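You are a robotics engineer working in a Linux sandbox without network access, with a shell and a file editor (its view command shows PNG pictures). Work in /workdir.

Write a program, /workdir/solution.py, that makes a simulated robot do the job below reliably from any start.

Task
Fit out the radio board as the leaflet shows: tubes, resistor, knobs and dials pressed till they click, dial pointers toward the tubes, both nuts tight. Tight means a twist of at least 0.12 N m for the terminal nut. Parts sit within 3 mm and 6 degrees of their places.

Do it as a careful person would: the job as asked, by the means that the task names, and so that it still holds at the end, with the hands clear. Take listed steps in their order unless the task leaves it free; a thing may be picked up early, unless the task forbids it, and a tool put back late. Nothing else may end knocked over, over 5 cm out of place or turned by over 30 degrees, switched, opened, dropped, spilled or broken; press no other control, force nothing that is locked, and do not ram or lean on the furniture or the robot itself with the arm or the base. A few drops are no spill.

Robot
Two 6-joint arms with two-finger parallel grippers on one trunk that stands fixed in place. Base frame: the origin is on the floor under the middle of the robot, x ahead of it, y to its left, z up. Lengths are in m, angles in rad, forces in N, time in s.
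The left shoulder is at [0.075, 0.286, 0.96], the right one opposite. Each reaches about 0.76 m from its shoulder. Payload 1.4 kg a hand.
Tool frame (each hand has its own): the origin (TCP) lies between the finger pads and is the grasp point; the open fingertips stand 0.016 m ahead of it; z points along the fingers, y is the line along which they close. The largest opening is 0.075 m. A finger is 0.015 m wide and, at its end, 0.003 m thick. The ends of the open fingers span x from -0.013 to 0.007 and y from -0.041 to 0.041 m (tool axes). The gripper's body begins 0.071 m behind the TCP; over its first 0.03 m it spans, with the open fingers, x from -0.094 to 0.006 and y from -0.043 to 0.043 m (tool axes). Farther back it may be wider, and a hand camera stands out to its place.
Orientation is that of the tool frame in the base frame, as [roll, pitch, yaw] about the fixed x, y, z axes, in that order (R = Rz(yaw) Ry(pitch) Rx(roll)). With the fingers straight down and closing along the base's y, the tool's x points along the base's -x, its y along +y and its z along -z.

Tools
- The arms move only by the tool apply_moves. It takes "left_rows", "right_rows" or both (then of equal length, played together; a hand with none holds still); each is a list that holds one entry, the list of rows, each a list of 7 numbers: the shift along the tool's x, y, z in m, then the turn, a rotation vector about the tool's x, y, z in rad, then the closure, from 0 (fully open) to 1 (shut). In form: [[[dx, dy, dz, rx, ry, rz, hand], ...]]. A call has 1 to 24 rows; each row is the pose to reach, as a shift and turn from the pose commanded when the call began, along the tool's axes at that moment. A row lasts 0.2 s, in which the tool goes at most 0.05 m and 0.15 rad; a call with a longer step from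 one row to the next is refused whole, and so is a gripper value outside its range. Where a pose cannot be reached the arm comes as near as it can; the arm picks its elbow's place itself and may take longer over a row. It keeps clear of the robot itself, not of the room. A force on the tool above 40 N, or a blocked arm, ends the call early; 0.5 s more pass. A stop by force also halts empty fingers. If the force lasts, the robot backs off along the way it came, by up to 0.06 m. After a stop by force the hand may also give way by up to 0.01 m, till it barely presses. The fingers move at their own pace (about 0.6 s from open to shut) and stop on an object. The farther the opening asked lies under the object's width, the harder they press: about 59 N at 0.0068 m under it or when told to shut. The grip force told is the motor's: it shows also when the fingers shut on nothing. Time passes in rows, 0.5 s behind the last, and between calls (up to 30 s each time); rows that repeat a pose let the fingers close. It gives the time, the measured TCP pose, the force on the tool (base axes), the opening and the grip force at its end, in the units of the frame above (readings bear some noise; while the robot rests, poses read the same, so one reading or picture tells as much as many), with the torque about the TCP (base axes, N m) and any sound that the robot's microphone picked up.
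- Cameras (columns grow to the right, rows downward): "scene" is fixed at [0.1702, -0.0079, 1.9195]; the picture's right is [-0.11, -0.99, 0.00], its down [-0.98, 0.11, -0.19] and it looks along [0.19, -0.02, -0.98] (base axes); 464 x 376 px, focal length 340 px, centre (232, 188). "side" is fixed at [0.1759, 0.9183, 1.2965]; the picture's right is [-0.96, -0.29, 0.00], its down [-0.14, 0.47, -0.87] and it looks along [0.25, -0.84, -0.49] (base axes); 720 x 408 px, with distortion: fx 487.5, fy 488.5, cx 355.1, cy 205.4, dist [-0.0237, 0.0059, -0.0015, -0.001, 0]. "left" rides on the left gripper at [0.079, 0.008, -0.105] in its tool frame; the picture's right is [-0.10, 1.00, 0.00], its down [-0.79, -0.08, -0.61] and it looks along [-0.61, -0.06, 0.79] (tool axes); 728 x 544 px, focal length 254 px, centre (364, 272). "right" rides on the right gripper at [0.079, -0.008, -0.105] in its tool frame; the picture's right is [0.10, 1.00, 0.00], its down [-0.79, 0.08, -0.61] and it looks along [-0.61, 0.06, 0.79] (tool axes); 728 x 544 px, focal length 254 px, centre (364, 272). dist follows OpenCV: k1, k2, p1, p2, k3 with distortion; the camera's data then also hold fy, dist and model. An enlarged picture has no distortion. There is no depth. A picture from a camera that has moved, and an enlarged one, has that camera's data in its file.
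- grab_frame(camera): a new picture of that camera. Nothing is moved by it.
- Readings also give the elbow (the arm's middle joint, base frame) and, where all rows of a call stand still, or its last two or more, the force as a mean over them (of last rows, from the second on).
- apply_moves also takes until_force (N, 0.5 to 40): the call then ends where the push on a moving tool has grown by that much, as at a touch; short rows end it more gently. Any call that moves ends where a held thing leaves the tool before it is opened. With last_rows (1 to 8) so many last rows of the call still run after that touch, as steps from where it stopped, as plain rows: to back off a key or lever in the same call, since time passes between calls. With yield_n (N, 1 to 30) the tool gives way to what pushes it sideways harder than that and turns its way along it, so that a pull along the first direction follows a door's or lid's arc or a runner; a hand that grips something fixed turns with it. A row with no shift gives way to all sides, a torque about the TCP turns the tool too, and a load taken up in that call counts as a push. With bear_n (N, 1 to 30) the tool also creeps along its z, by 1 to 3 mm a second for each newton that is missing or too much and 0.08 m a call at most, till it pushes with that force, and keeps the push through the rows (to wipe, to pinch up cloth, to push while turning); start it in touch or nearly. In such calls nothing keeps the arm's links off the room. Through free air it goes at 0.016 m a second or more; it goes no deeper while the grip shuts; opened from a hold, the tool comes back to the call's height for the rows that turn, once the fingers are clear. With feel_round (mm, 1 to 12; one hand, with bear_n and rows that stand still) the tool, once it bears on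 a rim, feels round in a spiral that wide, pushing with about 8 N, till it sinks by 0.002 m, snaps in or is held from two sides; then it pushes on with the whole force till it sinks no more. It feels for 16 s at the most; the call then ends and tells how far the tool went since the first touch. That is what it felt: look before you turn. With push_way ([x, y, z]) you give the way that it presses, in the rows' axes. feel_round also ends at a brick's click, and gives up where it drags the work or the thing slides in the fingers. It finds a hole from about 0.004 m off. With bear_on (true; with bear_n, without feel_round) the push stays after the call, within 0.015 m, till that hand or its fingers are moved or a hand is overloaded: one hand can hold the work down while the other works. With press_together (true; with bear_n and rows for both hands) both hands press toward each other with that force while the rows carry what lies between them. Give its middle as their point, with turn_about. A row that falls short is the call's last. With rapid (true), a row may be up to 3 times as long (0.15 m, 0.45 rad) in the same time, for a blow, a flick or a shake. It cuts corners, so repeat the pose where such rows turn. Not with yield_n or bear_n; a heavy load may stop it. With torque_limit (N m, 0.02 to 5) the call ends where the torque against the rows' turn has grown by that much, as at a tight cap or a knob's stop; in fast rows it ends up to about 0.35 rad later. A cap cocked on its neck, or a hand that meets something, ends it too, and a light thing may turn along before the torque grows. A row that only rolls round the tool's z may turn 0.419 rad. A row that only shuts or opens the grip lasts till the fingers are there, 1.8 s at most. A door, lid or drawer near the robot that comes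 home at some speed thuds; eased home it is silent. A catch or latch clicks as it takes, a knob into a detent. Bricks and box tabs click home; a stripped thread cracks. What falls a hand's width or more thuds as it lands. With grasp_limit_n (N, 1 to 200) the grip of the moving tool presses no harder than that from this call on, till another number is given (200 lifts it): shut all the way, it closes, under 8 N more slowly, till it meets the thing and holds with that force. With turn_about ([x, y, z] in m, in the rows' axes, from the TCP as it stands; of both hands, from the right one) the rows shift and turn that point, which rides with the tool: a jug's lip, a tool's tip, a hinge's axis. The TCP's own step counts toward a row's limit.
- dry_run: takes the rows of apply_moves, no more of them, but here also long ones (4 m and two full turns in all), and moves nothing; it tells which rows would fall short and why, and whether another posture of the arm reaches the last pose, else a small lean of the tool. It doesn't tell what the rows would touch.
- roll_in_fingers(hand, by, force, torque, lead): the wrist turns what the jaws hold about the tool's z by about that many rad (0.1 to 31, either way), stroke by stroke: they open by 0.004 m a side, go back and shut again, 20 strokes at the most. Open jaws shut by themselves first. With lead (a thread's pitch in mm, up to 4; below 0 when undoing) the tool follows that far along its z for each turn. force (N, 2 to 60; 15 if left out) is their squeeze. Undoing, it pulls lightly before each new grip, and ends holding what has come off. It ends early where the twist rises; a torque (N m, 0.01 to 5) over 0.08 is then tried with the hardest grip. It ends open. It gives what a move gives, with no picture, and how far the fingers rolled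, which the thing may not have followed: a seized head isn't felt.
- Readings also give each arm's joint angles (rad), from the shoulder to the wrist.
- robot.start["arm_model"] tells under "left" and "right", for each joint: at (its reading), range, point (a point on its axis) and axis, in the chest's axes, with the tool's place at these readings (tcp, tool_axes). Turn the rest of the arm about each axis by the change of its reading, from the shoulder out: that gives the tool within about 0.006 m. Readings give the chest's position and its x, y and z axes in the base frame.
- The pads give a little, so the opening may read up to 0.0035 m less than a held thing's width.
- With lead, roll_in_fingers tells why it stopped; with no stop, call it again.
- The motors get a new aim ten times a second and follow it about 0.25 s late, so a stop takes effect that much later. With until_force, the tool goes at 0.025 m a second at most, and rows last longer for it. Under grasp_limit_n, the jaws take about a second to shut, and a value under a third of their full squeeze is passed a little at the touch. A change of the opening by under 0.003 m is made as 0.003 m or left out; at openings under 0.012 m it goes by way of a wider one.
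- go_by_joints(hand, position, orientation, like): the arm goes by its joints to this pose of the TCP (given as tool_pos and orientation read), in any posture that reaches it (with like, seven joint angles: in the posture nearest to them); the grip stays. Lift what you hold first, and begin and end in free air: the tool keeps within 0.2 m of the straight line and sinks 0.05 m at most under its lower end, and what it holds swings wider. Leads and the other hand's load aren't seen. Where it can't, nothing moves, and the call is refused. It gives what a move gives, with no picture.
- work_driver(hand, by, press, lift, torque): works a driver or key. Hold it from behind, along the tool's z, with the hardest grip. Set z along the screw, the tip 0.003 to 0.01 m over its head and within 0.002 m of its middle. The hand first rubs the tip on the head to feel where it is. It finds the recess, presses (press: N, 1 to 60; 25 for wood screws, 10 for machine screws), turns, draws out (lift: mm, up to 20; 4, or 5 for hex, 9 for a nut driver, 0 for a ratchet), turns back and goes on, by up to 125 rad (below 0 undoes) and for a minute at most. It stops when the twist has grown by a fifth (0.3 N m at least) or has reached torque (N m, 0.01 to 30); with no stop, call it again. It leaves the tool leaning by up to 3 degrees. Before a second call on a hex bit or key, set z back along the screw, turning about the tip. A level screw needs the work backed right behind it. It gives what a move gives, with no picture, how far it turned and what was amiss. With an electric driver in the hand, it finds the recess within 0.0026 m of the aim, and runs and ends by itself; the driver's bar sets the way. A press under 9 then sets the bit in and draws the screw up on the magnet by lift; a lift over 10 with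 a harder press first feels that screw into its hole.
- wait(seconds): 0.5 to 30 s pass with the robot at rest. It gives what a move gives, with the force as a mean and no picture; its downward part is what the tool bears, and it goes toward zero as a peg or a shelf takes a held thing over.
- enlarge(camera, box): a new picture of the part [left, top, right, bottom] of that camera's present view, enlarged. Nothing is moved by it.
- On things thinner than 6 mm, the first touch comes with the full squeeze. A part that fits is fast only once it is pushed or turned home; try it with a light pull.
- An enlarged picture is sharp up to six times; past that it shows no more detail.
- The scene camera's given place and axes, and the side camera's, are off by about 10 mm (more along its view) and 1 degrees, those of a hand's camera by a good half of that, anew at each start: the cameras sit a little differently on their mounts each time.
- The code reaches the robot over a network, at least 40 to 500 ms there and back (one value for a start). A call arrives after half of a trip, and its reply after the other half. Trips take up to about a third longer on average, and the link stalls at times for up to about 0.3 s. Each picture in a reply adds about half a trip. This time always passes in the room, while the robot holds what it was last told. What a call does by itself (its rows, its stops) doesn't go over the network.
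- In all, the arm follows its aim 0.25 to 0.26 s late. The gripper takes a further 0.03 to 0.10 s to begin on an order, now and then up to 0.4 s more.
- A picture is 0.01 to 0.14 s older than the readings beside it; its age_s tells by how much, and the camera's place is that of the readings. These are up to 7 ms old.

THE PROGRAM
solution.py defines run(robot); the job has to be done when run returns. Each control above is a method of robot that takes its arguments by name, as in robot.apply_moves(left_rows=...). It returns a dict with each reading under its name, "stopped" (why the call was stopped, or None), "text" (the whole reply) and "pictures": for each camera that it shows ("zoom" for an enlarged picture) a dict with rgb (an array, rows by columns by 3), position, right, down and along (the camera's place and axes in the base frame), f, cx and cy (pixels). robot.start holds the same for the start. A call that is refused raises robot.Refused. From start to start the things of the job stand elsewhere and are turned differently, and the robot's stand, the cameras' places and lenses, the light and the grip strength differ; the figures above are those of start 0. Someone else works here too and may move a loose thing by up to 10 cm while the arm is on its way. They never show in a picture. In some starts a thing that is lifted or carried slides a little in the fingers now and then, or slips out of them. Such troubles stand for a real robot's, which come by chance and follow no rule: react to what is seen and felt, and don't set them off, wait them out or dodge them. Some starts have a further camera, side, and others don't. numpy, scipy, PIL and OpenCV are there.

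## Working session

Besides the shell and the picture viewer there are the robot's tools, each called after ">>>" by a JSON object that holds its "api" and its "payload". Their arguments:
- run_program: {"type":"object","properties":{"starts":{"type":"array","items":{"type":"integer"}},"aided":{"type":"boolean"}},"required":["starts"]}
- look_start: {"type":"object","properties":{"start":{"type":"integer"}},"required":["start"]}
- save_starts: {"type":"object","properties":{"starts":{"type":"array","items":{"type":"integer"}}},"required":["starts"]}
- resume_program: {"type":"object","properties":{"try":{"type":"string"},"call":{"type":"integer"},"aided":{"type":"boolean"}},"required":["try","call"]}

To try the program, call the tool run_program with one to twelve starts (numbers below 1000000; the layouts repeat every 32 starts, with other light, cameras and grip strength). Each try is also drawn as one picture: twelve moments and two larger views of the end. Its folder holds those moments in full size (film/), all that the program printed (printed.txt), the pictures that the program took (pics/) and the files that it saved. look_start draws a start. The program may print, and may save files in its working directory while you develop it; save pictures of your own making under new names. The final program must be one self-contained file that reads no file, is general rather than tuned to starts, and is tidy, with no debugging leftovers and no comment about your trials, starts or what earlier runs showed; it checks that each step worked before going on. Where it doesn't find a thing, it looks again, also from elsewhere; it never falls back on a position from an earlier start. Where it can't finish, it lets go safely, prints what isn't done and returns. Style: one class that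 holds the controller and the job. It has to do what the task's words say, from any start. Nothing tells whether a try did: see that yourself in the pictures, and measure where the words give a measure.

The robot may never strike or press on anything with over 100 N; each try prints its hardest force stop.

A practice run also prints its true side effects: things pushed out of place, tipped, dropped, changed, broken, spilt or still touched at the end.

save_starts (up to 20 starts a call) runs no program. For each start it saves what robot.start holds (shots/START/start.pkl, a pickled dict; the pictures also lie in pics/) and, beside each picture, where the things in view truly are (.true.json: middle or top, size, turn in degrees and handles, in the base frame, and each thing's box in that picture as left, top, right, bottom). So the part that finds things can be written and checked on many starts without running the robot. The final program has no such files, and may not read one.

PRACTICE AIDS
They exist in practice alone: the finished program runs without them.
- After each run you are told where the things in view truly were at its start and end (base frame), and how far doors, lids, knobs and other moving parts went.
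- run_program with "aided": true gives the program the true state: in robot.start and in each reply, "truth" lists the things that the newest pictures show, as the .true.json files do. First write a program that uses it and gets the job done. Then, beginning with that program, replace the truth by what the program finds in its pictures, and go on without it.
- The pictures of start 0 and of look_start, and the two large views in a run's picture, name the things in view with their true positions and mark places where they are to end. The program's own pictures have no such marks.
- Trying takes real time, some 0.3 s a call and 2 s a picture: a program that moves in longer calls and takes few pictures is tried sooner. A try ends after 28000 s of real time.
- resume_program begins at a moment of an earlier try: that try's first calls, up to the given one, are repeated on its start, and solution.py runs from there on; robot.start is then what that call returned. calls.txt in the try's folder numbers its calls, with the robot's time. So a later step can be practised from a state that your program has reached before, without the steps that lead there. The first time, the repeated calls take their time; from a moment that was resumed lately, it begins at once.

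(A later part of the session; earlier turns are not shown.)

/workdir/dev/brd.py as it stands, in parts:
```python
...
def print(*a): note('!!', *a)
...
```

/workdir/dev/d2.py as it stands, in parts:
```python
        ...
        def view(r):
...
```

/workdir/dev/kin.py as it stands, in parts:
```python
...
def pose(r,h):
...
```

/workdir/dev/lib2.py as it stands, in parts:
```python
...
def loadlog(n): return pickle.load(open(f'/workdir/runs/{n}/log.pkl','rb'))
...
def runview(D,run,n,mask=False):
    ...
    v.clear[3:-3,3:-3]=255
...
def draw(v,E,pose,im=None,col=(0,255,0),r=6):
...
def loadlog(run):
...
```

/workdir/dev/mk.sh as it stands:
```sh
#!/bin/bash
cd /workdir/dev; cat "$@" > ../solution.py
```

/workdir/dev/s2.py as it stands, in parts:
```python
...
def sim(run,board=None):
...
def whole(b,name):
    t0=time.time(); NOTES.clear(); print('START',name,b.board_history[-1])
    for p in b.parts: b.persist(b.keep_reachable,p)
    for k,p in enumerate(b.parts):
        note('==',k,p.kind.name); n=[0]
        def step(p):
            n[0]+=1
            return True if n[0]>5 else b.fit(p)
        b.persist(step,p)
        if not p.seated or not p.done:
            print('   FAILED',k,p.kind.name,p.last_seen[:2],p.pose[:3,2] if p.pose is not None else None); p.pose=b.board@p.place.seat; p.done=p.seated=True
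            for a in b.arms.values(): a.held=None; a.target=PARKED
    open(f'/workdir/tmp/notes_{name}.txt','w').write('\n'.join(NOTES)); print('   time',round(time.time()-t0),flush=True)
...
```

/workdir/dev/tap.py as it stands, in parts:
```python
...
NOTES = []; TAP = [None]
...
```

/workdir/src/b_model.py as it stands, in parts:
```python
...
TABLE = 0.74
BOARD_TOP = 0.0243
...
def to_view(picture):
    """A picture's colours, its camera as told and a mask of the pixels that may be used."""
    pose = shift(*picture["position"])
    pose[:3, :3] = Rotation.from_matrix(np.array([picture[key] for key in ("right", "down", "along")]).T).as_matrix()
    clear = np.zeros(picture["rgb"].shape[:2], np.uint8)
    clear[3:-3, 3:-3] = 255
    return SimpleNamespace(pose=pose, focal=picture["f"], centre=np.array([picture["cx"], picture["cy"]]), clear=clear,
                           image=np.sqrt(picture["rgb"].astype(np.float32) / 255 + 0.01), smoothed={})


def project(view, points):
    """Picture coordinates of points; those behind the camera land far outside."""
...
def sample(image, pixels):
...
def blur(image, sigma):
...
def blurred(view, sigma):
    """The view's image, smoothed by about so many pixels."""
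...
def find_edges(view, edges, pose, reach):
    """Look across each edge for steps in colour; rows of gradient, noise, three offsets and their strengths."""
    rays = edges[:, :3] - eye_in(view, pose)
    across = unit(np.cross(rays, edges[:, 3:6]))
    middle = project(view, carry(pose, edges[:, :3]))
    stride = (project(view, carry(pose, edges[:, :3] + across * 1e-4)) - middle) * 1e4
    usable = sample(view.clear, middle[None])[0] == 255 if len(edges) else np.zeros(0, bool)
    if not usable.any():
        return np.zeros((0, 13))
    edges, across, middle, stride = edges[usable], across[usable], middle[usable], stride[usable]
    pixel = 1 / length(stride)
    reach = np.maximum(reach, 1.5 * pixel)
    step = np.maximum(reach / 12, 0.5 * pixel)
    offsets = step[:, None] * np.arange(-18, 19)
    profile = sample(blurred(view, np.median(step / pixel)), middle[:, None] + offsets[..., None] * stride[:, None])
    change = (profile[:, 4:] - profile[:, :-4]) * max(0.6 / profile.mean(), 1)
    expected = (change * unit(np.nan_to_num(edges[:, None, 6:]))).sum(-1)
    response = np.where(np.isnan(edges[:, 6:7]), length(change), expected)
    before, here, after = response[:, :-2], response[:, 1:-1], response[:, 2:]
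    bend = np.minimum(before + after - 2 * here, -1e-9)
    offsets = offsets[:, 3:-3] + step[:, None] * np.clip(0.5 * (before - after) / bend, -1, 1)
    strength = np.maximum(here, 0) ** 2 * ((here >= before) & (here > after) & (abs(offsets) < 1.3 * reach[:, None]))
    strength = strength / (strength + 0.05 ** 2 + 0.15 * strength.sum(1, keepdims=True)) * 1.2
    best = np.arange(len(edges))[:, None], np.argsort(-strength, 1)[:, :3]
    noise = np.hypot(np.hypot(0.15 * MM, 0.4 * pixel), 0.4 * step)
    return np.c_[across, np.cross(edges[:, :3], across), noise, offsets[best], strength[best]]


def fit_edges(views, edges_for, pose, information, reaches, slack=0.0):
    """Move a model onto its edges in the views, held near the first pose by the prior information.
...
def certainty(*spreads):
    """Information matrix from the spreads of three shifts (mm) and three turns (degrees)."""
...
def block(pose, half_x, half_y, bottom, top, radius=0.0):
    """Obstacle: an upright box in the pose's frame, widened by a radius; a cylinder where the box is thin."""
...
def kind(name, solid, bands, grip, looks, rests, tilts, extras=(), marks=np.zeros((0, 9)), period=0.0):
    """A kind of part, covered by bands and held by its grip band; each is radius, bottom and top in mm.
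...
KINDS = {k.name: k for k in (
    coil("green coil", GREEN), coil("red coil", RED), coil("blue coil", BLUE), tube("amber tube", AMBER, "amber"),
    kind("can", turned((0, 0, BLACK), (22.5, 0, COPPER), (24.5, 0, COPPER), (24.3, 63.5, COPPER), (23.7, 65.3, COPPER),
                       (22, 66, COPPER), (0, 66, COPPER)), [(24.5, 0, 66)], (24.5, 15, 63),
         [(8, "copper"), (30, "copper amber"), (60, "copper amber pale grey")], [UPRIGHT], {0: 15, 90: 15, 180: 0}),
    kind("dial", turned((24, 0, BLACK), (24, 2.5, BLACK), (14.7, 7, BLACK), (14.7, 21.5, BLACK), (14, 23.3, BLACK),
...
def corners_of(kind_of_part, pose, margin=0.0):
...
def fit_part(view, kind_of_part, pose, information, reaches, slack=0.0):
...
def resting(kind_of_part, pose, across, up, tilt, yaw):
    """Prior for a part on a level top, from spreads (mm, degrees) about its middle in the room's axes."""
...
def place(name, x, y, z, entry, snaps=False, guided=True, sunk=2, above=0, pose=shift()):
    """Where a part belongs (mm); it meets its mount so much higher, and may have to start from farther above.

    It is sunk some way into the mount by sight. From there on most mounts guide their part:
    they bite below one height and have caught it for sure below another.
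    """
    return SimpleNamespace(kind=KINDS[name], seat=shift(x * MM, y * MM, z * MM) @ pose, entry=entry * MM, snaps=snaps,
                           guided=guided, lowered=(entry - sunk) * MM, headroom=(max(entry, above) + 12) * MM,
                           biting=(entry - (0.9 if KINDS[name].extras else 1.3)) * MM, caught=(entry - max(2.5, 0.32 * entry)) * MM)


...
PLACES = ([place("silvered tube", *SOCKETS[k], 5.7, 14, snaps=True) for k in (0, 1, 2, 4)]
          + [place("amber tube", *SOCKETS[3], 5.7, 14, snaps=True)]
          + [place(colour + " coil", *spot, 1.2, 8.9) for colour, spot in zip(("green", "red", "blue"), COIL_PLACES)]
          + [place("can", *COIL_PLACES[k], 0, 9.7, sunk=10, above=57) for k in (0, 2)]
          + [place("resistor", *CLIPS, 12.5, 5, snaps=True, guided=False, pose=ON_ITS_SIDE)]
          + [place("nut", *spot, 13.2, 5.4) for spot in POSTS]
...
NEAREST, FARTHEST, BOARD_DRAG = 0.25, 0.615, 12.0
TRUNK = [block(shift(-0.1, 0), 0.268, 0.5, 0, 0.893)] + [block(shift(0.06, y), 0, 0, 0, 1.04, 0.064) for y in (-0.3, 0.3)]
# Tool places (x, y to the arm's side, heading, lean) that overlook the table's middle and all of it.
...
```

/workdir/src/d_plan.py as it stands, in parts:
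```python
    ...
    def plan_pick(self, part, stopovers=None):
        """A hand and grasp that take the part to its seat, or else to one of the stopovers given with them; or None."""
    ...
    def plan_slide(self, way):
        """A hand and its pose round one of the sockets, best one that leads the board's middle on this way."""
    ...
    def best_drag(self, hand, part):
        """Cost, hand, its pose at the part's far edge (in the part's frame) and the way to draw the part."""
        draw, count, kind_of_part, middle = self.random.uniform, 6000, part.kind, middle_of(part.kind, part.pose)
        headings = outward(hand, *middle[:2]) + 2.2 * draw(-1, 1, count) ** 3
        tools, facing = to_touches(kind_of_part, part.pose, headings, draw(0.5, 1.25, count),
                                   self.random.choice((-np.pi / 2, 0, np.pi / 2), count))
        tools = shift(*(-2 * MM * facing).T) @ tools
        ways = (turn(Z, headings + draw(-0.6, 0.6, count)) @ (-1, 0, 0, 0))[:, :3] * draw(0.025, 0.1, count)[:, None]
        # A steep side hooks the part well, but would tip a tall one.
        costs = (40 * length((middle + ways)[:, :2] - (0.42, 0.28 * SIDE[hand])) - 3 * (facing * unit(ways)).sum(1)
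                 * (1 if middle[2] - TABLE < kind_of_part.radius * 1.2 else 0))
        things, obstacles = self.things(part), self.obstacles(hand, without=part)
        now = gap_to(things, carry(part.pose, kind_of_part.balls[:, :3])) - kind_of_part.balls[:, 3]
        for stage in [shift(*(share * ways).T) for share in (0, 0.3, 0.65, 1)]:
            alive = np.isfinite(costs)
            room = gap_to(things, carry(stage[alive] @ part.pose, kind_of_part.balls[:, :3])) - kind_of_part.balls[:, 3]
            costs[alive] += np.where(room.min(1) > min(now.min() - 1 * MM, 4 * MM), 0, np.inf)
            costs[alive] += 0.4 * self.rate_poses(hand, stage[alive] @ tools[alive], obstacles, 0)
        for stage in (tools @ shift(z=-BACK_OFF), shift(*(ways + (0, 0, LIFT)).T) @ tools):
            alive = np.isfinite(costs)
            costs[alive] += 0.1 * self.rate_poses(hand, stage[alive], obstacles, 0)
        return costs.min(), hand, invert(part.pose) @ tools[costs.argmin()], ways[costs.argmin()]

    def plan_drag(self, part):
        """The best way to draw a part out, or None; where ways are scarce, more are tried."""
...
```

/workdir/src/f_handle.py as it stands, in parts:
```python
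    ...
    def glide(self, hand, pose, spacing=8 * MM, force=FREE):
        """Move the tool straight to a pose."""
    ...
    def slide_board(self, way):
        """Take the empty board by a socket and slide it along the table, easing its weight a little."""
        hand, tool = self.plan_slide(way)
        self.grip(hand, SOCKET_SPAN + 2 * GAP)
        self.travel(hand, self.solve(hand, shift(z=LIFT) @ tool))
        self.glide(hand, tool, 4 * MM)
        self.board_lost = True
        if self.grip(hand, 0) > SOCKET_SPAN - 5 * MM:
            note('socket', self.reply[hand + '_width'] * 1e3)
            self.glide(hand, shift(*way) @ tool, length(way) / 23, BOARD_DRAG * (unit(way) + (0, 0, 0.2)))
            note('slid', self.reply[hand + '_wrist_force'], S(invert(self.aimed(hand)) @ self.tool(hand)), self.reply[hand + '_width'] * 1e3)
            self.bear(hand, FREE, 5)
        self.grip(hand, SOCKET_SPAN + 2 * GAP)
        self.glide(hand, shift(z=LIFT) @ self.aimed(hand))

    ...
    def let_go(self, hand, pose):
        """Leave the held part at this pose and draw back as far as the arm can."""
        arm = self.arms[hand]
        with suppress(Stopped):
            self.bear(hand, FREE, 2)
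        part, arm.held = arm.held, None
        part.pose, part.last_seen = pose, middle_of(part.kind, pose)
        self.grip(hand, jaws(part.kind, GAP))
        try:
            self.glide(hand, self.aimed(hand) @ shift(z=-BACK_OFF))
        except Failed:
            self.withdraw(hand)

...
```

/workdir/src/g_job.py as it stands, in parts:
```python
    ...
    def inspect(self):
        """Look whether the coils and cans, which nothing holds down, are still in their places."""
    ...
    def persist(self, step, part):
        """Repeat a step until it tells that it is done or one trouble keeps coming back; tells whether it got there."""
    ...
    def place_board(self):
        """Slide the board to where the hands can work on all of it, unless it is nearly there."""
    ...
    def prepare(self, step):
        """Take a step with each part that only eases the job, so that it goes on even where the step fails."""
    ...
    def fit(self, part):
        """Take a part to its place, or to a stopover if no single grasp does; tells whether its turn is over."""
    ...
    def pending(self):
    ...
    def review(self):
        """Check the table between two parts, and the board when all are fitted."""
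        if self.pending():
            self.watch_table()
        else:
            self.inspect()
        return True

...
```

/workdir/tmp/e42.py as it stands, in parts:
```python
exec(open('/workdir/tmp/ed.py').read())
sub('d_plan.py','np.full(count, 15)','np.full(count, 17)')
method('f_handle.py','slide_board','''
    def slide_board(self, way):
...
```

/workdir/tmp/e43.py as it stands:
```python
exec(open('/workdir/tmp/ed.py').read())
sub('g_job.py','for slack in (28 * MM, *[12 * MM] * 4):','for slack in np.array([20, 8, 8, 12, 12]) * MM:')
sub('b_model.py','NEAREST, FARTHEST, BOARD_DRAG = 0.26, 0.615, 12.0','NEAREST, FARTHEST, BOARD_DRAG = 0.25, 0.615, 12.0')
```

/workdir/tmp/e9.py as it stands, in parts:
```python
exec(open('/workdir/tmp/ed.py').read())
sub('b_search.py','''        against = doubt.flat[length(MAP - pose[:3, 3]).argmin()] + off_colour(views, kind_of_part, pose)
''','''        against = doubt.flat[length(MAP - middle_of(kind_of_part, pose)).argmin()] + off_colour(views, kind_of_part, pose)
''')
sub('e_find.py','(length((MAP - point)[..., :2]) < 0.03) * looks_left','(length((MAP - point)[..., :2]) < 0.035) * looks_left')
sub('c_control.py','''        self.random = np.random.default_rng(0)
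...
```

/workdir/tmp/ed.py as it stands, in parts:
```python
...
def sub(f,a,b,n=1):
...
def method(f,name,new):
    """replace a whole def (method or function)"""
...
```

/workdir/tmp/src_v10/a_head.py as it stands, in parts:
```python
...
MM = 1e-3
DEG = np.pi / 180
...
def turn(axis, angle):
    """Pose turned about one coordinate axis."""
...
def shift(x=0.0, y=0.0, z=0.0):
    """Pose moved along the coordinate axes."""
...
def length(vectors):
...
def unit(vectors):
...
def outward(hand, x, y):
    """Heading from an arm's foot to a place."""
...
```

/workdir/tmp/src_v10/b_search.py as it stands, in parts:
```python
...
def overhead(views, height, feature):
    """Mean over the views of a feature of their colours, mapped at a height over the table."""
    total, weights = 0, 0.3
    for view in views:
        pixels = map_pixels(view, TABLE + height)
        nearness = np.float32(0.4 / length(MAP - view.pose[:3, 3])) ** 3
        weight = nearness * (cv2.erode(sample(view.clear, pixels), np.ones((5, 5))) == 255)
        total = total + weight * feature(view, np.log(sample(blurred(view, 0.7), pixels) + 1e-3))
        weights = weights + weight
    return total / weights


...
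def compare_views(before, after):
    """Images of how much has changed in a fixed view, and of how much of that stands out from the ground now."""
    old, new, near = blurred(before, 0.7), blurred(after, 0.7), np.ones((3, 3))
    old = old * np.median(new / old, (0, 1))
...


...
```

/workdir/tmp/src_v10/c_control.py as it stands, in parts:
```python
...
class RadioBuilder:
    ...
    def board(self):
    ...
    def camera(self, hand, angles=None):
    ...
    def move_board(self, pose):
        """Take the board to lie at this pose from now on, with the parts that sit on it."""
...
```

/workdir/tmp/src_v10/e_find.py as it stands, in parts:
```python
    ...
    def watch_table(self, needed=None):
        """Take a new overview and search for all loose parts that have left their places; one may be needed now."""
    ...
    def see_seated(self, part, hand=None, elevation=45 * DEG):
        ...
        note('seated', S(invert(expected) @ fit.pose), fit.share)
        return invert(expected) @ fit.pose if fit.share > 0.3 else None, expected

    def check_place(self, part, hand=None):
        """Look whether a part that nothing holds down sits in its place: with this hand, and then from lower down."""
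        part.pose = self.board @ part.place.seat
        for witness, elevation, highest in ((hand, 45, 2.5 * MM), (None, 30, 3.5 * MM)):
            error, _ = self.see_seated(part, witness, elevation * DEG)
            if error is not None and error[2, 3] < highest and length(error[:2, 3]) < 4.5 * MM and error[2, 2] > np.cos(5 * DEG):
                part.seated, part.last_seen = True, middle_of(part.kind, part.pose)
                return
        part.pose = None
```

```bash
cd /workdir && cat > tmp/e44.py <<'E'
exec(open('/workdir/tmp/ed.py').read())
import subprocess
method('b_model.py','blurred','''
def sample_smoothly(view, pixels, sigma):
    """Colours at these pixels, with the image around them smoothed by so many pixels."""
    inside = np.clip(pixels.reshape(-1, 2), 0, np.subtract(view.clear.shape[::-1], 1))
    (left, top), (right, bottom) = np.int32([np.maximum(inside.min(0) - 3 * sigma, 0), inside.max(0) + 3 * sigma + 2])
    return sample(blur(view.image[top:bottom, left:right], sigma), pixels - (left, top))
''')
sub('b_model.py','''image=np.sqrt(picture["rgb"].astype(np.float32) / 255 + 0.01), smoothed={})''','''image=np.sqrt(picture["rgb"].astype(np.float32) / 255 + 0.01))''')
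sub('b_model.py','''    profile = sample(blurred(view, np.median(step / pixel)), middle[:, None] + offsets[..., None] * stride[:, None])''',
'''    profile = sample_smoothly(view, middle[:, None] + offsets[..., None] * stride[:, None], max(np.median(step / pixel), 0.7))''')
sub('b_search.py','np.log(sample(blurred(view, 0.7), pixels) + 1e-3)','np.log(sample(blur(view.image, 0.7), pixels) + 1e-3)')
sub('b_search.py','blurred(before, 0.7), blurred(after, 0.7)','blur(before.image, 0.7), blur(after.image, 0.7)')
sub('b_model.py','''TRUNK = [block(shift(-0.1, 0), 0.268, 0.5, 0, 0.893)] + [block(shift(0.06, y), 0, 0, 0, 1.04, 0.064) for y in (-0.3, 0.3)]''',
'''TRUNK = ([block(shift(-0.1, 0), 0.268, 0.5, 0.82, 0.893), block(shift(-0.1, 0), 0.24, 0.5, 0, 0.893)]
         + [block(shift(0.06, y), 0, 0, 0, 1.04, 0.064) for y in (-0.3, 0.3)])''')
sub('b_model.py','''    return SimpleNamespace(kind=KINDS[name], seat=shift(x * MM, y * MM, z * MM) @ pose, entry=entry * MM, snaps=snaps,
                           guided=guided, lowered=(entry - sunk) * MM, headroom=(max(entry, above) + 12) * MM,
                           biting=(entry - (0.9 if KINDS[name].extras else 1.3)) * MM, caught=(entry - max(2.5, 0.32 * entry)) * MM)''',
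'''    bite, catch = (0.9, 4.4) if KINDS[name].extras else (1.3, max(2.5, 0.32 * entry))
    return SimpleNamespace(kind=KINDS[name], seat=shift(x * MM, y * MM, z * MM) @ pose, entry=entry * MM, snaps=snaps,
                           guided=guided, lowered=(entry - sunk) * MM, headroom=(max(entry, above) + 12) * MM,
                           biting=(entry - bite) * MM, caught=(entry - catch) * MM)''')
sub('d_plan.py','headings = outward(hand, *middle[:2]) + 2.2 * draw(-1, 1, count) ** 3','headings = outward(hand, *middle[:2]) + np.pi * draw(-1, 1, count) ** 3')
sub('f_handle.py','''            self.glide(hand, shift(*way) @ tool, length(way) / 23, BOARD_DRAG * (unit(way) + (0, 0, 0.2)))''',
'''            with suppress(Stopped):
                self.glide(hand, shift(*way) @ tool, 3 * MM, BOARD_DRAG * (unit(way) + (0, 0, 0.2)))''')
sub('e_find.py','''        """Look whether a part that nothing holds down sits in its place: with this hand, and then from lower down."""
        part.pose = self.board @ part.place.seat
        for witness, elevation, highest in ((hand, 45, 2.5 * MM), (None, 30, 3.5 * MM)):''',
'''        """Look whether a part that nothing holds down sits in its place: with this hand, and then from lower down.

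        A view from straight above will not do: it shows no height, and a bare mount looks much like its part.
        """
        part.pose = self.board @ part.place.seat
        slanting = hand and unit((self.camera(hand) - part.pose)[:3, 3])[2] < 0.9
        for witness, elevation, highest in ((hand if slanting else None, 45, 2.5 * MM), (None, 30, 3.5 * MM)):''')
sub('g_job.py','''        """Check the table between two parts, and the board when all are fitted."""
        if self.pending():
            self.watch_table()
        else:
            self.inspect()
        return True''','''        """Check the table between two parts, and the board before a can hides a coil and when all are fitted."""
        if all(part.kind.name == "can" for part in self.pending()[:1]):
            self.inspect()
        if self.pending():
            self.watch_table()''')
print(subprocess.run('grep -n "blurred\|smoothed" src/*.py',shell=True,capture_output=True,text=True).stdout)
E
python tmp/e44.py; OMP_NUM_THREADS=1 python tmp/y4.py 039_start52 2>&1 | tail -8; cat > tmp/y6.py <<'E'
exec(open('/workdir/dev/lib2.py').read())
# empty coil bases seen from various elevations: what share does a coil get?
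out=[]
for run in ('039_start56','039_start57','039_start58','039_start63','039_start52'):
    D=loadlog(run); x,y,yaw=D['board'][-1]; B=shift(x,y,TABLE+BOARD_TOP)@turn(Z,yaw)
    n5=int([l for l in D['notes'] if ' == 5 ' in l][0].split()[0])
    N=[int(l.split()[0]) for l in D['notes'] if ' board [' in l]; N=[n for n in N if n<n5][::3]
    for n in N:
        v=runview(D,run,n,True); fb=fit_edges([v],board_edges,B,certainty(3,3,2,.4,.4,.5),(6,3,1.5,.8,.5))
        for p in PLACES[5:8]:
            T=fb.pose@p.seat
            if (sample(v.clear,project(v,corners_of(p.kind,T))[None])==255).sum()<6: continue
            f=fit_part(v,p.kind,T,resting(p.kind,T,1,3,1.5,3),(6,3,1.5,1),.2*MM); out.append((np.arcsin(unit((v.pose-T)[:3,3])[2])/DEG,f.share))
print(np.array(sorted(out)).T)
E
OMP_NUM_THREADS=1 python tmp/y6.py
```

```text
src/b_model.py:136:    """Colours at these pixels, with the image around them smoothed by so many pixels."""

import 110 peak 110 0.4
log 120 peak 120 0.4
views 211 peak 210 0.7
furniture 221 peak 221 2.2
search 231 peak 298 14.0
[[], [], [], [], [], [], [], [], [], [], [], [], [], []]
(544, 728, 3) float32 (304, 576, 3)
[[0.5514, -0.0457, 0.7581], [0.5632, 0.2622, 0.758], [0.3554, 0.411, 0.7581], [0.2597, 0.4733, 0.758], [0.5628, 0.1466, 0.7581], [0.346, -0.4454, 0.7681], [0.4054, -0.2422, 0.7681], [0.6553, -0.2743, 0.7681], [0.4567, 0.5723, 0.7725], [0.2567, 0.356, 0.7727], [0.3519, -0.3001, 0.745], [0.2221, 0.0339, 0.7465], [0.6759, -0.4113, 0.7465], [0.2404, -0.0685, 0.7498], [0.2344, -0.1426, 0.7498], [0.4329, -0.413, 0.752], [0.2306, -0.3884, 0.7519]]
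[[ 8.43  9.02 11.   11.5  11.56 11.62 12.29 15.12 15.89 15.97 18.13 19.24 24.07 25.21 25.34 25.78 28.61 40.17 44.59 47.82 54.48]
 [ 0.21  0.19  0.25  0.29  0.21  0.16  0.22  0.19  0.2   0.16  0.2   0.18  0.27  0.32  0.3   0.17  0.26  0.17  0.24  0.27  0.19]]/workdir/tmp/e44.py:49: SyntaxWarning: invalid escape sequence '\|'
  print(subprocess.run('grep -n "blurred\|smoothed" src/*.py',shell=True,capture_output=True,text=True).stdout)
```

```bash
cd /workdir && python - <<'E'
exec(open('/workdir/tmp/ed.py').read())
sub('e_find.py','if fit.share > 0.3 else None, expected','if fit.share > 0.42 else None, expected')
E
cat > tmp/y7.py <<'E'
exec(open('/workdir/dev/s2.py').read().split("if __name__")[0])
b=sim('039_start63'); p=b.parts[10]; print(p.pose[:3,2],p.last_seen)
for k in range(2):
    NOTES.clear(); b.plan_pick(p); b.plan_drag(p); print('\n'.join(NOTES))
for q in b.parts[:10]: q.pose=b.board@q.place.seat
NOTES.clear(); b.plan_pick(p); b.plan_drag(p); print('\n'.join(NOTES))
for q in b.parts[11:]: NOTES.clear(); r=b.plan_pick(q); print(q.kind.name,q.last_seen,NOTES); r or (b.plan_drag(q),print(NOTES))
E
OMP_NUM_THREADS=1 python tmp/y7.py
```

```text
[-0.9   0.43  0.  ] [ 0.19 -0.13  0.74]
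plan l:(0 99.00) r:(0 99.00) direct (inf left)
detour (inf left) 1.91
drag 6.53 right lean 37 to 167 cam 0 tilt 37 [76.2 -47.4 0.0]
plan l:(0 99.00) r:(0 99.00) direct (inf left)
detour (inf left) 2.30
drag 7.08 right lean 38 to 162 cam 0 tilt 38 [54.0 -64.6 0.0]
plan l:(0 99.00) r:(0 99.00) direct (inf left)
detour (inf left) 2.07
drag 9.19 right lean 37 to 167 cam 0 tilt 37 [51.0 15.7 0.0]
nut [ 0.34 -0.4   0.75] ['plan l:(0 99.00) r:(1950 0.81) direct (1.55 right)']
nut [ 0.27 -0.34  0.75] ['plan l:(0 99.00) r:(1863 0.89) direct (2.21 right)']
knob [ 0.32 -0.48  0.75] ['plan l:(0 99.00) r:(633 1.32) direct (1.61 right)']
knob [ 0.17 -0.24  0.75] ['plan l:(0 99.00) r:(0 99.00) direct (inf left)', 'detour (inf left) 1.20']
['plan l:(0 99.00) r:(0 99.00) direct (inf left)', 'detour (inf left) 1.20', 'drag 5.69 right lean 55 to -172 cam 0 tilt -55 [97.7 -10.3 0.0]']
dial [ 0.53 -0.3   0.75] ['plan l:(0 99.00) r:(530 0.31) direct (0.99 right)']
dial [ 0.62 -0.41  0.75] ['plan l:(0 99.00) r:(1895 0.28) direct (1.10 right)']
```

```bash
cd /workdir && python - <<'E'
s=open('dev/s2.py').read()
s=s.replace("    for p in b.parts: b.persist(b.keep_reachable,p)\n","""    def slide(way): b.plan_slide(way); b.move_board(shift(*way*.93)@b.board); print('   slid',way)
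    b.slide_board=slide; b.place_board(); b.prepare(b.keep_reachable)
""")
open('dev/s2.py','w').write(s)
E
export OMP_NUM_THREADS=1; (timeout 500 python dev/s2.py 035_start21 > tmp/o21.txt 2>&1 &  timeout 500 python dev/s2.py 039_start63 > tmp/o63.txt 2>&1; wait); cat tmp/o21.txt tmp/o63.txt
```

```text
START 035_start21 [0.63 0.02 1.62]
   down silvered tube left [0.39 0.18] -> [ 0.47 -0.24] down 0.00 lean 57 to -52 cam 57 tilt -0 0.00
   down green coil right [ 0.64 -0.21] -> [ 0.47 -0.46] down 90.00 lean 17 to -49 cam 2 tilt -17 0.00
   down red coil right [ 0.46 -0.06] -> [ 0.4  -0.09] down 0.00 lean 27 to 85 cam 27 tilt 0 0.00
   down can right [0.48 0.12] -> [ 0.54 -0.4 ] down 0.00 lean 34 to 8 cam 34 tilt 0 0.00
   down can left [0.47 0.2 ] -> [0.54 0.48] down 0.00 lean 24 to 21 cam 24 tilt 0 0.00
   down dial left [ 0.45 -0.16] -> [0.46 0.48] down 0.00 lean 40 to -34 cam 40 tilt 0 0.00
   slid [-0.09  0.    0.  ]
   down silvered tube left [0.5  0.28] -> [0.39 0.45] down 86.00 lean 6 to -57 cam 6 tilt -1 0.00
   drag silvered tube [0.79 0.28] -> [0.7  0.24] drag 10.96 left lean 63 to -2 cam 0 tilt -63 [-82.7 -30.3 0.0]
   down silvered tube left [0.7  0.24] -> [0.45 0.3 ] down 86.00 lean 1 to -141 cam -1 tilt 1 0.00
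   down green coil right [0.25 0.09] -> [ 0.45 -0.24] down 90.00 lean 8 to -74 cam 8 tilt -2 0.00
   down green coil right [0.21 0.1 ] -> [0.39 0.01] down 90.00 lean 11 to -5 cam -11 tilt -3 0.00
   down blue coil right [0.2  0.11] -> [ 0.39 -0.  ] down 0.00 lean 42 to 66 cam 42 tilt 0 0.00
   drag resistor [ 0.59 -0.52] -> [ 0.54 -0.43] drag 6.76 right lean 47 to -68 cam 0 tilt -47 [-49.1 82.9 0.0]
   down resistor right [ 0.54 -0.43] -> [ 0.39 -0.04] down 90.00 lean 19 to 55 cam 18 tilt -6 0.00
   strokes right 7 lean 29 to 78 cam 29 tilt 0
   strokes right 10 lean 40 to 40 cam 40 tilt 0
   down dial left [0.45 0.48] -> [0.39 0.22] down 0.00 lean 32 to 3 cam 32 tilt 0 0.00
   down dial right [ 0.52 -0.28] -> [ 0.4  -0.08] down 0.00 lean 16 to 85 cam 16 tilt 0 0.00
   time 63
START 039_start63 [ 0.37  0.   -1.35]
   drag resistor [ 0.19 -0.13] -> [ 0.24 -0.15] drag 7.63 right lean 38 to 169 cam 0 tilt 38 [50.2 -26.2 0.0]
   drag resistor [ 0.24 -0.15] -> [ 0.3  -0.22] drag 4.91 right lean 37 to 163 cam 0 tilt 37 [57.6 -70.4 0.0]
   drag resistor [ 0.3  -0.22] -> [ 0.38 -0.27] drag 0.96 right lean 32 to 173 cam 0 tilt 32 [79.3 -41.6 0.0]
   down resistor right [ 0.38 -0.27] -> [ 0.53 -0.37] down 90.00 lean 2 to 84 cam -2 tilt -1 0.00
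   down silvered tube left [0.21 0.43] -> [0.51 0.32] down 86.00 lean 6 to -80 cam 6 tilt 1 0.00
   down silvered tube left [0.61 0.41] -> [0.59 0.37] down 86.00 lean 21 to -45 cam 19 tilt 7 0.00
   down red coil right [0.18 0.12] -> [ 0.36 -0.26] down 90.00 lean 30 to 92 cam 2 tilt 30 0.00
   strokes left 13 lean 34 to -70 cam 34 tilt 0
   drag knob [ 0.17 -0.24] -> [ 0.27 -0.21] drag 5.47 right lean 41 to -166 cam 0 tilt -41 [92.4 29.8 0.0]
   time 35
```

```bash
cd /workdir && ls -la src && cat mk.sh && wc -l src/*.py && free -m
```

```text
total 156
drwxr-xr-x  2 agent agent  4096 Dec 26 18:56 .
drwxr-xr-x 10 agent agent  4096 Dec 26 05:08 ..
-rw-r--r--  1 agent agent  6487 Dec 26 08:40 a_head.py
-rw-r--r--  1 agent agent 33014 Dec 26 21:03 b_model.py
-rw-r--r--  1 agent agent 14249 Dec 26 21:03 b_search.py
-rw-r--r--  1 agent agent 12719 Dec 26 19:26 c_control.py
-rw-r--r--  1 agent agent 19368 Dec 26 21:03 d_plan.py
-rw-r--r--  1 agent agent 19186 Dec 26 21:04 e_find.py
-rw-r--r--  1 agent agent 16637 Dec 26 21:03 f_handle.py
-rw-r--r--  1 agent agent 10223 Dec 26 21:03 g_job.py
#!/bin/bash
# mk.sh NAME [checkpoint.pkl]
cd /workdir; cat src/[a-y]_*.py dev/tap.py > solution.py
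python - "$2" >> solution.py <<'P'
import sys,base64,zlib
print('CHECKPOINT =',repr(base64.b64encode(zlib.compress(open(sys.argv[1],'rb').read())).decode() if sys.argv[1] else ''))
P
cat "dev/$1.py" >> solution.py; python -m py_compile solution.py
   174 src/a_head.py
   594 src/b_model.py
   257 src/b_search.py
   234 src/c_control.py
   295 src/d_plan.py
   315 src/e_find.py
   318 src/f_handle.py
   223 src/g_job.py
  2410 total
               total        used        free      shared  buff/cache   available
Mem:            3984         392        3247          13         606        3592
Swap:              0           0           0
```

```bash
cd /workdir && cat src/g_job.py && cat dev/tap.py dev/full.py
```

```text
    # The job

    def withdraw(self, hand):
        """Draw a hand out of whatever it was at. What may be fast on the board is let go, never lifted."""
        arm = self.arms[hand]
        if arm.held and arm.held.seated:
            self.let_go(hand, self.tool(hand) @ invert(arm.grasp))
        if self.has_slipped(hand):
            arm.held.last_seen, arm.held = middle_of(arm.held.kind, self.tool(hand) @ invert(arm.grasp)), None
        if self.clearances(hand, arm.target, self.obstacles(hand)).min() < 8 * MM:
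            if not arm.held and self.reply[hand + "_gripper_force"] > 3 and self.reply[hand + "_width"] > 3 * MM:
                self.grip(hand, min(self.reply[hand + "_width"] + 2 * GAP, OPENING))
            up = np.array([1.0] if arm.held else [0, 0.5, 1])[:, None]
            reach = np.linspace(0.25, 1, 4) * LIFT
            ways = shift(z=up * reach) @ self.aimed(hand) @ shift(z=(up - 1) * reach)
            room = np.minimum(self.clearances(hand, self.solve(hand, ways), self.obstacles(hand)).min(-1), 4 * MM)
            with suppress(Failed):
                self.glide(hand, ways[np.nan_to_num(room, nan=-1).sum(1).argmax(), -1])

    def recover(self):
        """After a mishap: draw the hands back, find the board if it is lost and put down what is still held."""
        for hand in SIDE:
            self.withdraw(hand)
        if self.board_lost:
            hand = "right" if self.arms["left"].held else "left"
            for each in (OTHER[hand], hand):
                self.park(each)
            try:
                self.overlook_board(hand)
            finally:
                self.play(hand, [PARKED])
        for hand, arm in self.arms.items():
            if arm.held:
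                self.set_down(hand)
        for hand in SIDE:
            self.park(hand)

    def inspect(self):
        """Look whether the coils and cans, which nothing holds down, are still in their places."""
        standing = [part for part in self.parts if part.pose is not None and (part.kind.extras or part.kind.name == "can")]
        for part in standing:
            covered = any(other.kind.height > part.kind.height and length((other.pose - part.pose)[:2, 3]) < 0.03
                          for other in standing)
            errors = (self.see_seated(part)[0] for _ in range(2))
            if part.seated and not covered and all(error is None or length(error[:3, 3]) > 6 * MM for error in errors):
                print(f"{part.kind.name}: it has left its place")
                part.pose, part.seated, part.done = None, False, False

    def account_for(self, part, anew):
        """After a mishap with a part, find out where it is, if asked without trusting its known pose."""
        off_place = np.inf if part.last_seen is None else length((part.last_seen - (self.board @ part.place.seat)[:3, 3])[:2])
        if off_place < 0.03 and not part.seated and not part.place.snaps:
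            self.check_place(part)
        self.inspect()
        if not part.seated:
            part.pose = None if anew else part.pose
            self.watch_table(part)

    def persist(self, step, part):
        """Repeat a step until it tells that it is done or one trouble keeps coming back; tells whether it got there."""
        troubles, troubled = [], False
        for _ in range(16):
            try:
                if troubled:
                    self.recover()
                    self.account_for(part, anew=troubles.count(troubles[-1]) > 1)
                    troubled = False
                if step(part):
                    return True
            except self.mishaps as trouble:
                print(f"{part.kind.name}: {trouble}")
                troubles, troubled = troubles + [str(trouble)], True
                if troubles.count(troubles[-1]) > 4:
                    break
        return False

    def fetch(self, part, stopovers=None):
        """Pick a part up, drawing it out first if need be; gives the hand and the stopovers, if it needs one."""
        for _ in range(5):
            self.locate(part)
            plan = self.plan_pick(part, stopovers)
            if plan:
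                hand, grasp, stopovers = plan
                note('grasp', hand, describe(part.pose @ grasp))
                self.pick(hand, part, grasp)
                return hand, stopovers
            plan = self.plan_drag(part)
            if plan:
                self.drag(part, *plan)
            elif stopovers:
                break
            else:
                self.make_room(part)
        raise Failed("no grasp reaches it")

    def move_aside(self, part, reserved):
        """Put a part on the open table, clear of these obstacles."""
        self.reserved = reserved
        stopovers, self.reserved = self.stopovers(part), []
        self.set_down(*self.fetch(part, stopovers))

    def make_room(self, part):
        """Move aside the loose part that stands in the way of reaching this one."""
        middle = middle_of(part.kind, part.pose)
        loose = sorted(((length(middle_of(other.kind, other.pose) - middle), other, other.pose) for other in self.parts
                        if other is not part and other.pose is not None and not other.seated), key=first_of)
        hindrance = None
        for distance, other, _ in loose:
            if distance < 0.2 and not hindrance:
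                other.pose = None
                hindrance = other if self.plan_pick(part) or self.plan_drag(part) else None
        for _, other, pose in loose:
            other.pose = pose
        if not hindrance:
            raise Failed("it is out of reach")
        self.move_aside(hindrance, [block(shift(*middle), 0, 0, -0.1, 0.1, 0.16)])
        self.scene = self.overview()

    def give_way(self, part):
        """Move a part aside if it lies where the board has to go."""
        ground, balls = [block(shift(*self.board_way()) @ self.board, 0.19, 0.1, -BOARD_TOP, 0, 0.012)], part.kind.balls
        if part.pose is not None and (gap_to(ground, carry(part.pose, balls[:, :3])) < balls[:, 3]).any():
            self.move_aside(part, ground)
        return True

    def place_board(self):
        """Slide the board to where the hands can work on all of it, unless it is nearly there."""
        for slack in np.array([20, 8, 8, 12, 12]) * MM:
            note('board way', self.board_way() * 1e3, self.board_history[-1] * (1e3, 1e3, 1 / DEG))
            if length(self.board_way()) < slack:
                return
            self.prepare(self.give_way)
            try:
                self.slide_board(self.board_way())
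            except self.mishaps as trouble:
                print(f"board: {trouble}")
            self.recover()
            self.watch_table()

    def prepare(self, step):
        """Take a step with each part that only eases the job, so that it goes on even where the step fails."""
        for part in self.parts:
            if not self.persist(step, part):
                self.recover()

    def keep_reachable(self, part):
        """Move a part to the open table if those fitted before it would shut it in."""
        before = self.parts[:[other is part for other in self.parts].index(True)]
        if part.pose is None or not before or length((invert(self.board) @ part.pose)[:2, 3] / (0.36, 0.27)) > 1:
            return True
        poses = [other.pose for other in before]
        for other in before:
            other.pose = self.board @ other.place.seat
        shut_in = all(self.holds(hand, part, part.pose)[1].min(initial=np.inf) > 4.5 for hand in SIDE)
        reserved = [item for other in before for item in blocks_of(other.kind, other.pose)]
        for other, pose in zip(before, poses):
            other.pose = pose
        if shut_in:
            note('shut in', part.kind.name)
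            self.move_aside(part, reserved)
        return True

    def fit(self, part):
        """Take a part to its place, or to a stopover if no single grasp does; tells whether its turn is over."""
        if part is not self.pending()[0]:
            return True
        if not part.seated:
            hand, stopovers = self.fetch(part)
            if part.kind.extras:
                self.see_pins(hand)
            seat = (self.board @ part.place.seat)[None]
            pose = None if stopovers else self.destination(hand, seat, fitting=True)
            if pose is None:
                self.set_down(hand, stopovers)
                return False
            note('insert', describe(pose @ self.arms[hand].grasp))
            self.insert(hand, part, pose)
        elif part.place.snaps:
            self.press_again(part)
        if part.kind.name == "nut":
            self.tighten(part)
        part.done = True
        return True

    def pending(self):
        return [part for part in self.parts if not part.done]

    def review(self):
        """Check the table between two parts, and the board before a can hides a coil and when all are fitted."""
        if all(part.kind.name == "can" for part in self.pending()[:1]):
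            self.inspect()
        if self.pending():
            self.watch_table()

    def build(self):
        try:
            self.take_stock()
            self.place_board()
            self.prepare(self.keep_reachable)
            for _ in range(2 * len(self.parts)):
                with suppress(*self.mishaps):
                    self.review()
                note('==', len(self.parts) - len(self.pending()), [part.kind.name for part in self.pending()[:1]], 't', self.reply['time_s'])
                if not self.pending() or not self.persist(self.fit, self.pending()[0]):
                    break
        except self.mishaps as trouble:
            print(f"Cannot go on: {trouble}")
        self.finish()
        missing = [part.kind.name for part in self.pending()]
        print("Not done: " + ", ".join(missing) if missing else "The radio is fitted out.")

    def finish(self):
        """Let go of everything and draw both arms back."""
        for _ in range(3):
            try:
                return self.recover()
            except self.mishaps as trouble:
                print(f"Drawing back: {trouble}")


def run(robot):
    RadioBuilder(robot).build()


import pickle, time, os, sys, base64, zlib, traceback
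np.set_printoptions(precision=2, suppress=True, linewidth=200)
def S(T): return to_step(T) / np.repeat([MM, DEG], 3)
class Tap:
    def __init__(s, robot):
        s._r = robot; s.start = robot.start; s.Refused = robot.Refused; s.n = 0; s.log = []; s.truth = robot.start.get('truth'); s.views = []; s.tag = ''
    def __getattr__(s, name):
        def call(**kw):
            s.n += 1
            r = getattr(s._r, name)(**kw)
            s.log.append(dict(n=s.n, name=name, kw=kw, tag=s.tag, reply={k: v for k, v in r.items() if k != 'pictures'},
                              pics={k: {a: b for a, b in p.items() if a != 'rgb'} for k, p in (r.get('pictures') or {}).items()}))
            if r.get('truth'): s.truth = r['truth']
            return r
        return call
def harness(robot):
    tap = Tap(robot); b = RadioBuilder.__new__(RadioBuilder)
    if CHECKPOINT:
        st = pickle.loads(zlib.decompress(base64.b64decode(CHECKPOINT)))
        tap.n = st.pop('n'); tap.start = dict(tap.start, pictures=st.pop('lens'))
        for p in tap.start['pictures'].values(): p['rgb'] = np.zeros(p.pop('shape'), np.uint8)
        b.__init__(tap); b.__dict__.update(st)
        for p, pl in zip(b.parts, PLACES): p.kind, p.place = pl.kind, pl
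    else: b.__init__(tap)
    look = b.look
    def logged(hand, *a, **kw):
        v = look(hand, *a, **kw)
        tap.views.append(dict(n=tap.n, tag=tap.tag, hand=hand, angles=v.angles, pose=v.pose, errors=b.arms[hand].errors, width=b.reply[hand + '_width'], target=b.arms[hand].target, grasp=b.arms[hand].grasp)); return v
    b.look = logged
    return tap, b
def state(tap, b):
    st = {k: v for k, v in b.__dict__.items() if k not in ('robot', 'mishaps') and not callable(v)}
    st['reply'] = {k: v for k, v in st['reply'].items() if k not in ('pictures', 'truth', 'arm_model')}
    st['n'] = tap.n; st['lens'] = {k: dict({a: c for a, c in p.items() if a != 'rgb'}, shape=p['rgb'].shape) for k, p in tap.start['pictures'].items()}
    for p in b.parts: p.kind = p.place = None
    data = pickle.dumps(st)
    for p, pl in zip(b.parts, PLACES): p.kind, p.place = pl.kind, pl
    return data
def checkpoint(tap, b, name=''):
    open(f'ck_{tap.n}.pkl', 'wb').write(state(tap, b))
    if name: print('checkpoint', name, tap.n)
def finish(tap, b):
    pickle.dump(dict(log=tap.log, views=tap.views, arms={h: SimpleNamespace(errors=a.errors) for h, a in b.arms.items()}, board=b.board_history, sightings=b.sightings), open('log.pkl', 'wb'))
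def describe(T):
    z = T[:3, 2]; return 'lean %.0f to %.0f cam %.0f tilt %.0f' % (np.arccos(-z[2]) / DEG, np.arctan2(z[1], z[0]) / DEG, np.arcsin(-T[2, 0]) / DEG, np.arcsin(T[2, 1]) / DEG)
def fmt(x):
    if isinstance(x, (float, np.floating)): return '%.2f' % x
    if isinstance(x, np.ndarray): return '[' + ' '.join('%.1f' % v for v in x.ravel()) + ']'
    if isinstance(x, dict): return ' '.join(k[0] + ':' + fmt(v) for k, v in x.items())
    if isinstance(x, (list, tuple)): return '(' + ' '.join(fmt(v) for v in x) + ')'
    return str(x)
NOTES = []; TAP = [None]
def note(*a):
    t = TAP[0]; NOTES.append((f'{t.n} ' if t else '') + ' '.join(fmt(x) for x in a))
import builtins
def print(*a): note('!!', *a)
class Cap(BaseException): pass
def run(robot):
    tap, b = harness(robot); TAP[0] = tap; bugs = [0]; t0 = time.process_time()
    def flush(): open('notes.txt', 'w').write('\n'.join(NOTES) + '\n')
    def guard(f):
        def g(*a):
            if b.reply['time_s'] > 3600 or bugs[0] > 6: raise Cap()
            try: return f(*a)
            except (Failed, robot.Refused): raise
            except Exception as e:
                note('BUG', traceback.format_exc()); bugs[0] += 1; raise Failed('bug ' + repr(e))
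        return g
    review = b.review
    def reviewed():
        if all(a.held is None for a in b.arms.values()): checkpoint(tap, b)
        flush(); note('cpu', time.process_time() - t0)
        return review()
    b.review = guard(reviewed); b.fit = guard(b.fit); b.watch_table = guard(b.watch_table); b.inspect = guard(b.inspect)
    b.keep_reachable = guard(b.keep_reachable)
    if CHECKPOINT: b.take_stock = lambda: None; b.keep_reachable = lambda part: True
    try: b.build()
    except Cap: note('!! CAP'); b.finish()
    except Exception: note('BUG', traceback.format_exc())
    flush(); finish(tap, b)
    builtins.print('not done', [k for k, p in enumerate(b.parts) if not p.done], 'troubles', sum('!!' in n for n in NOTES) - 1, 'bugs', sum('BUG' in n for n in NOTES))
```

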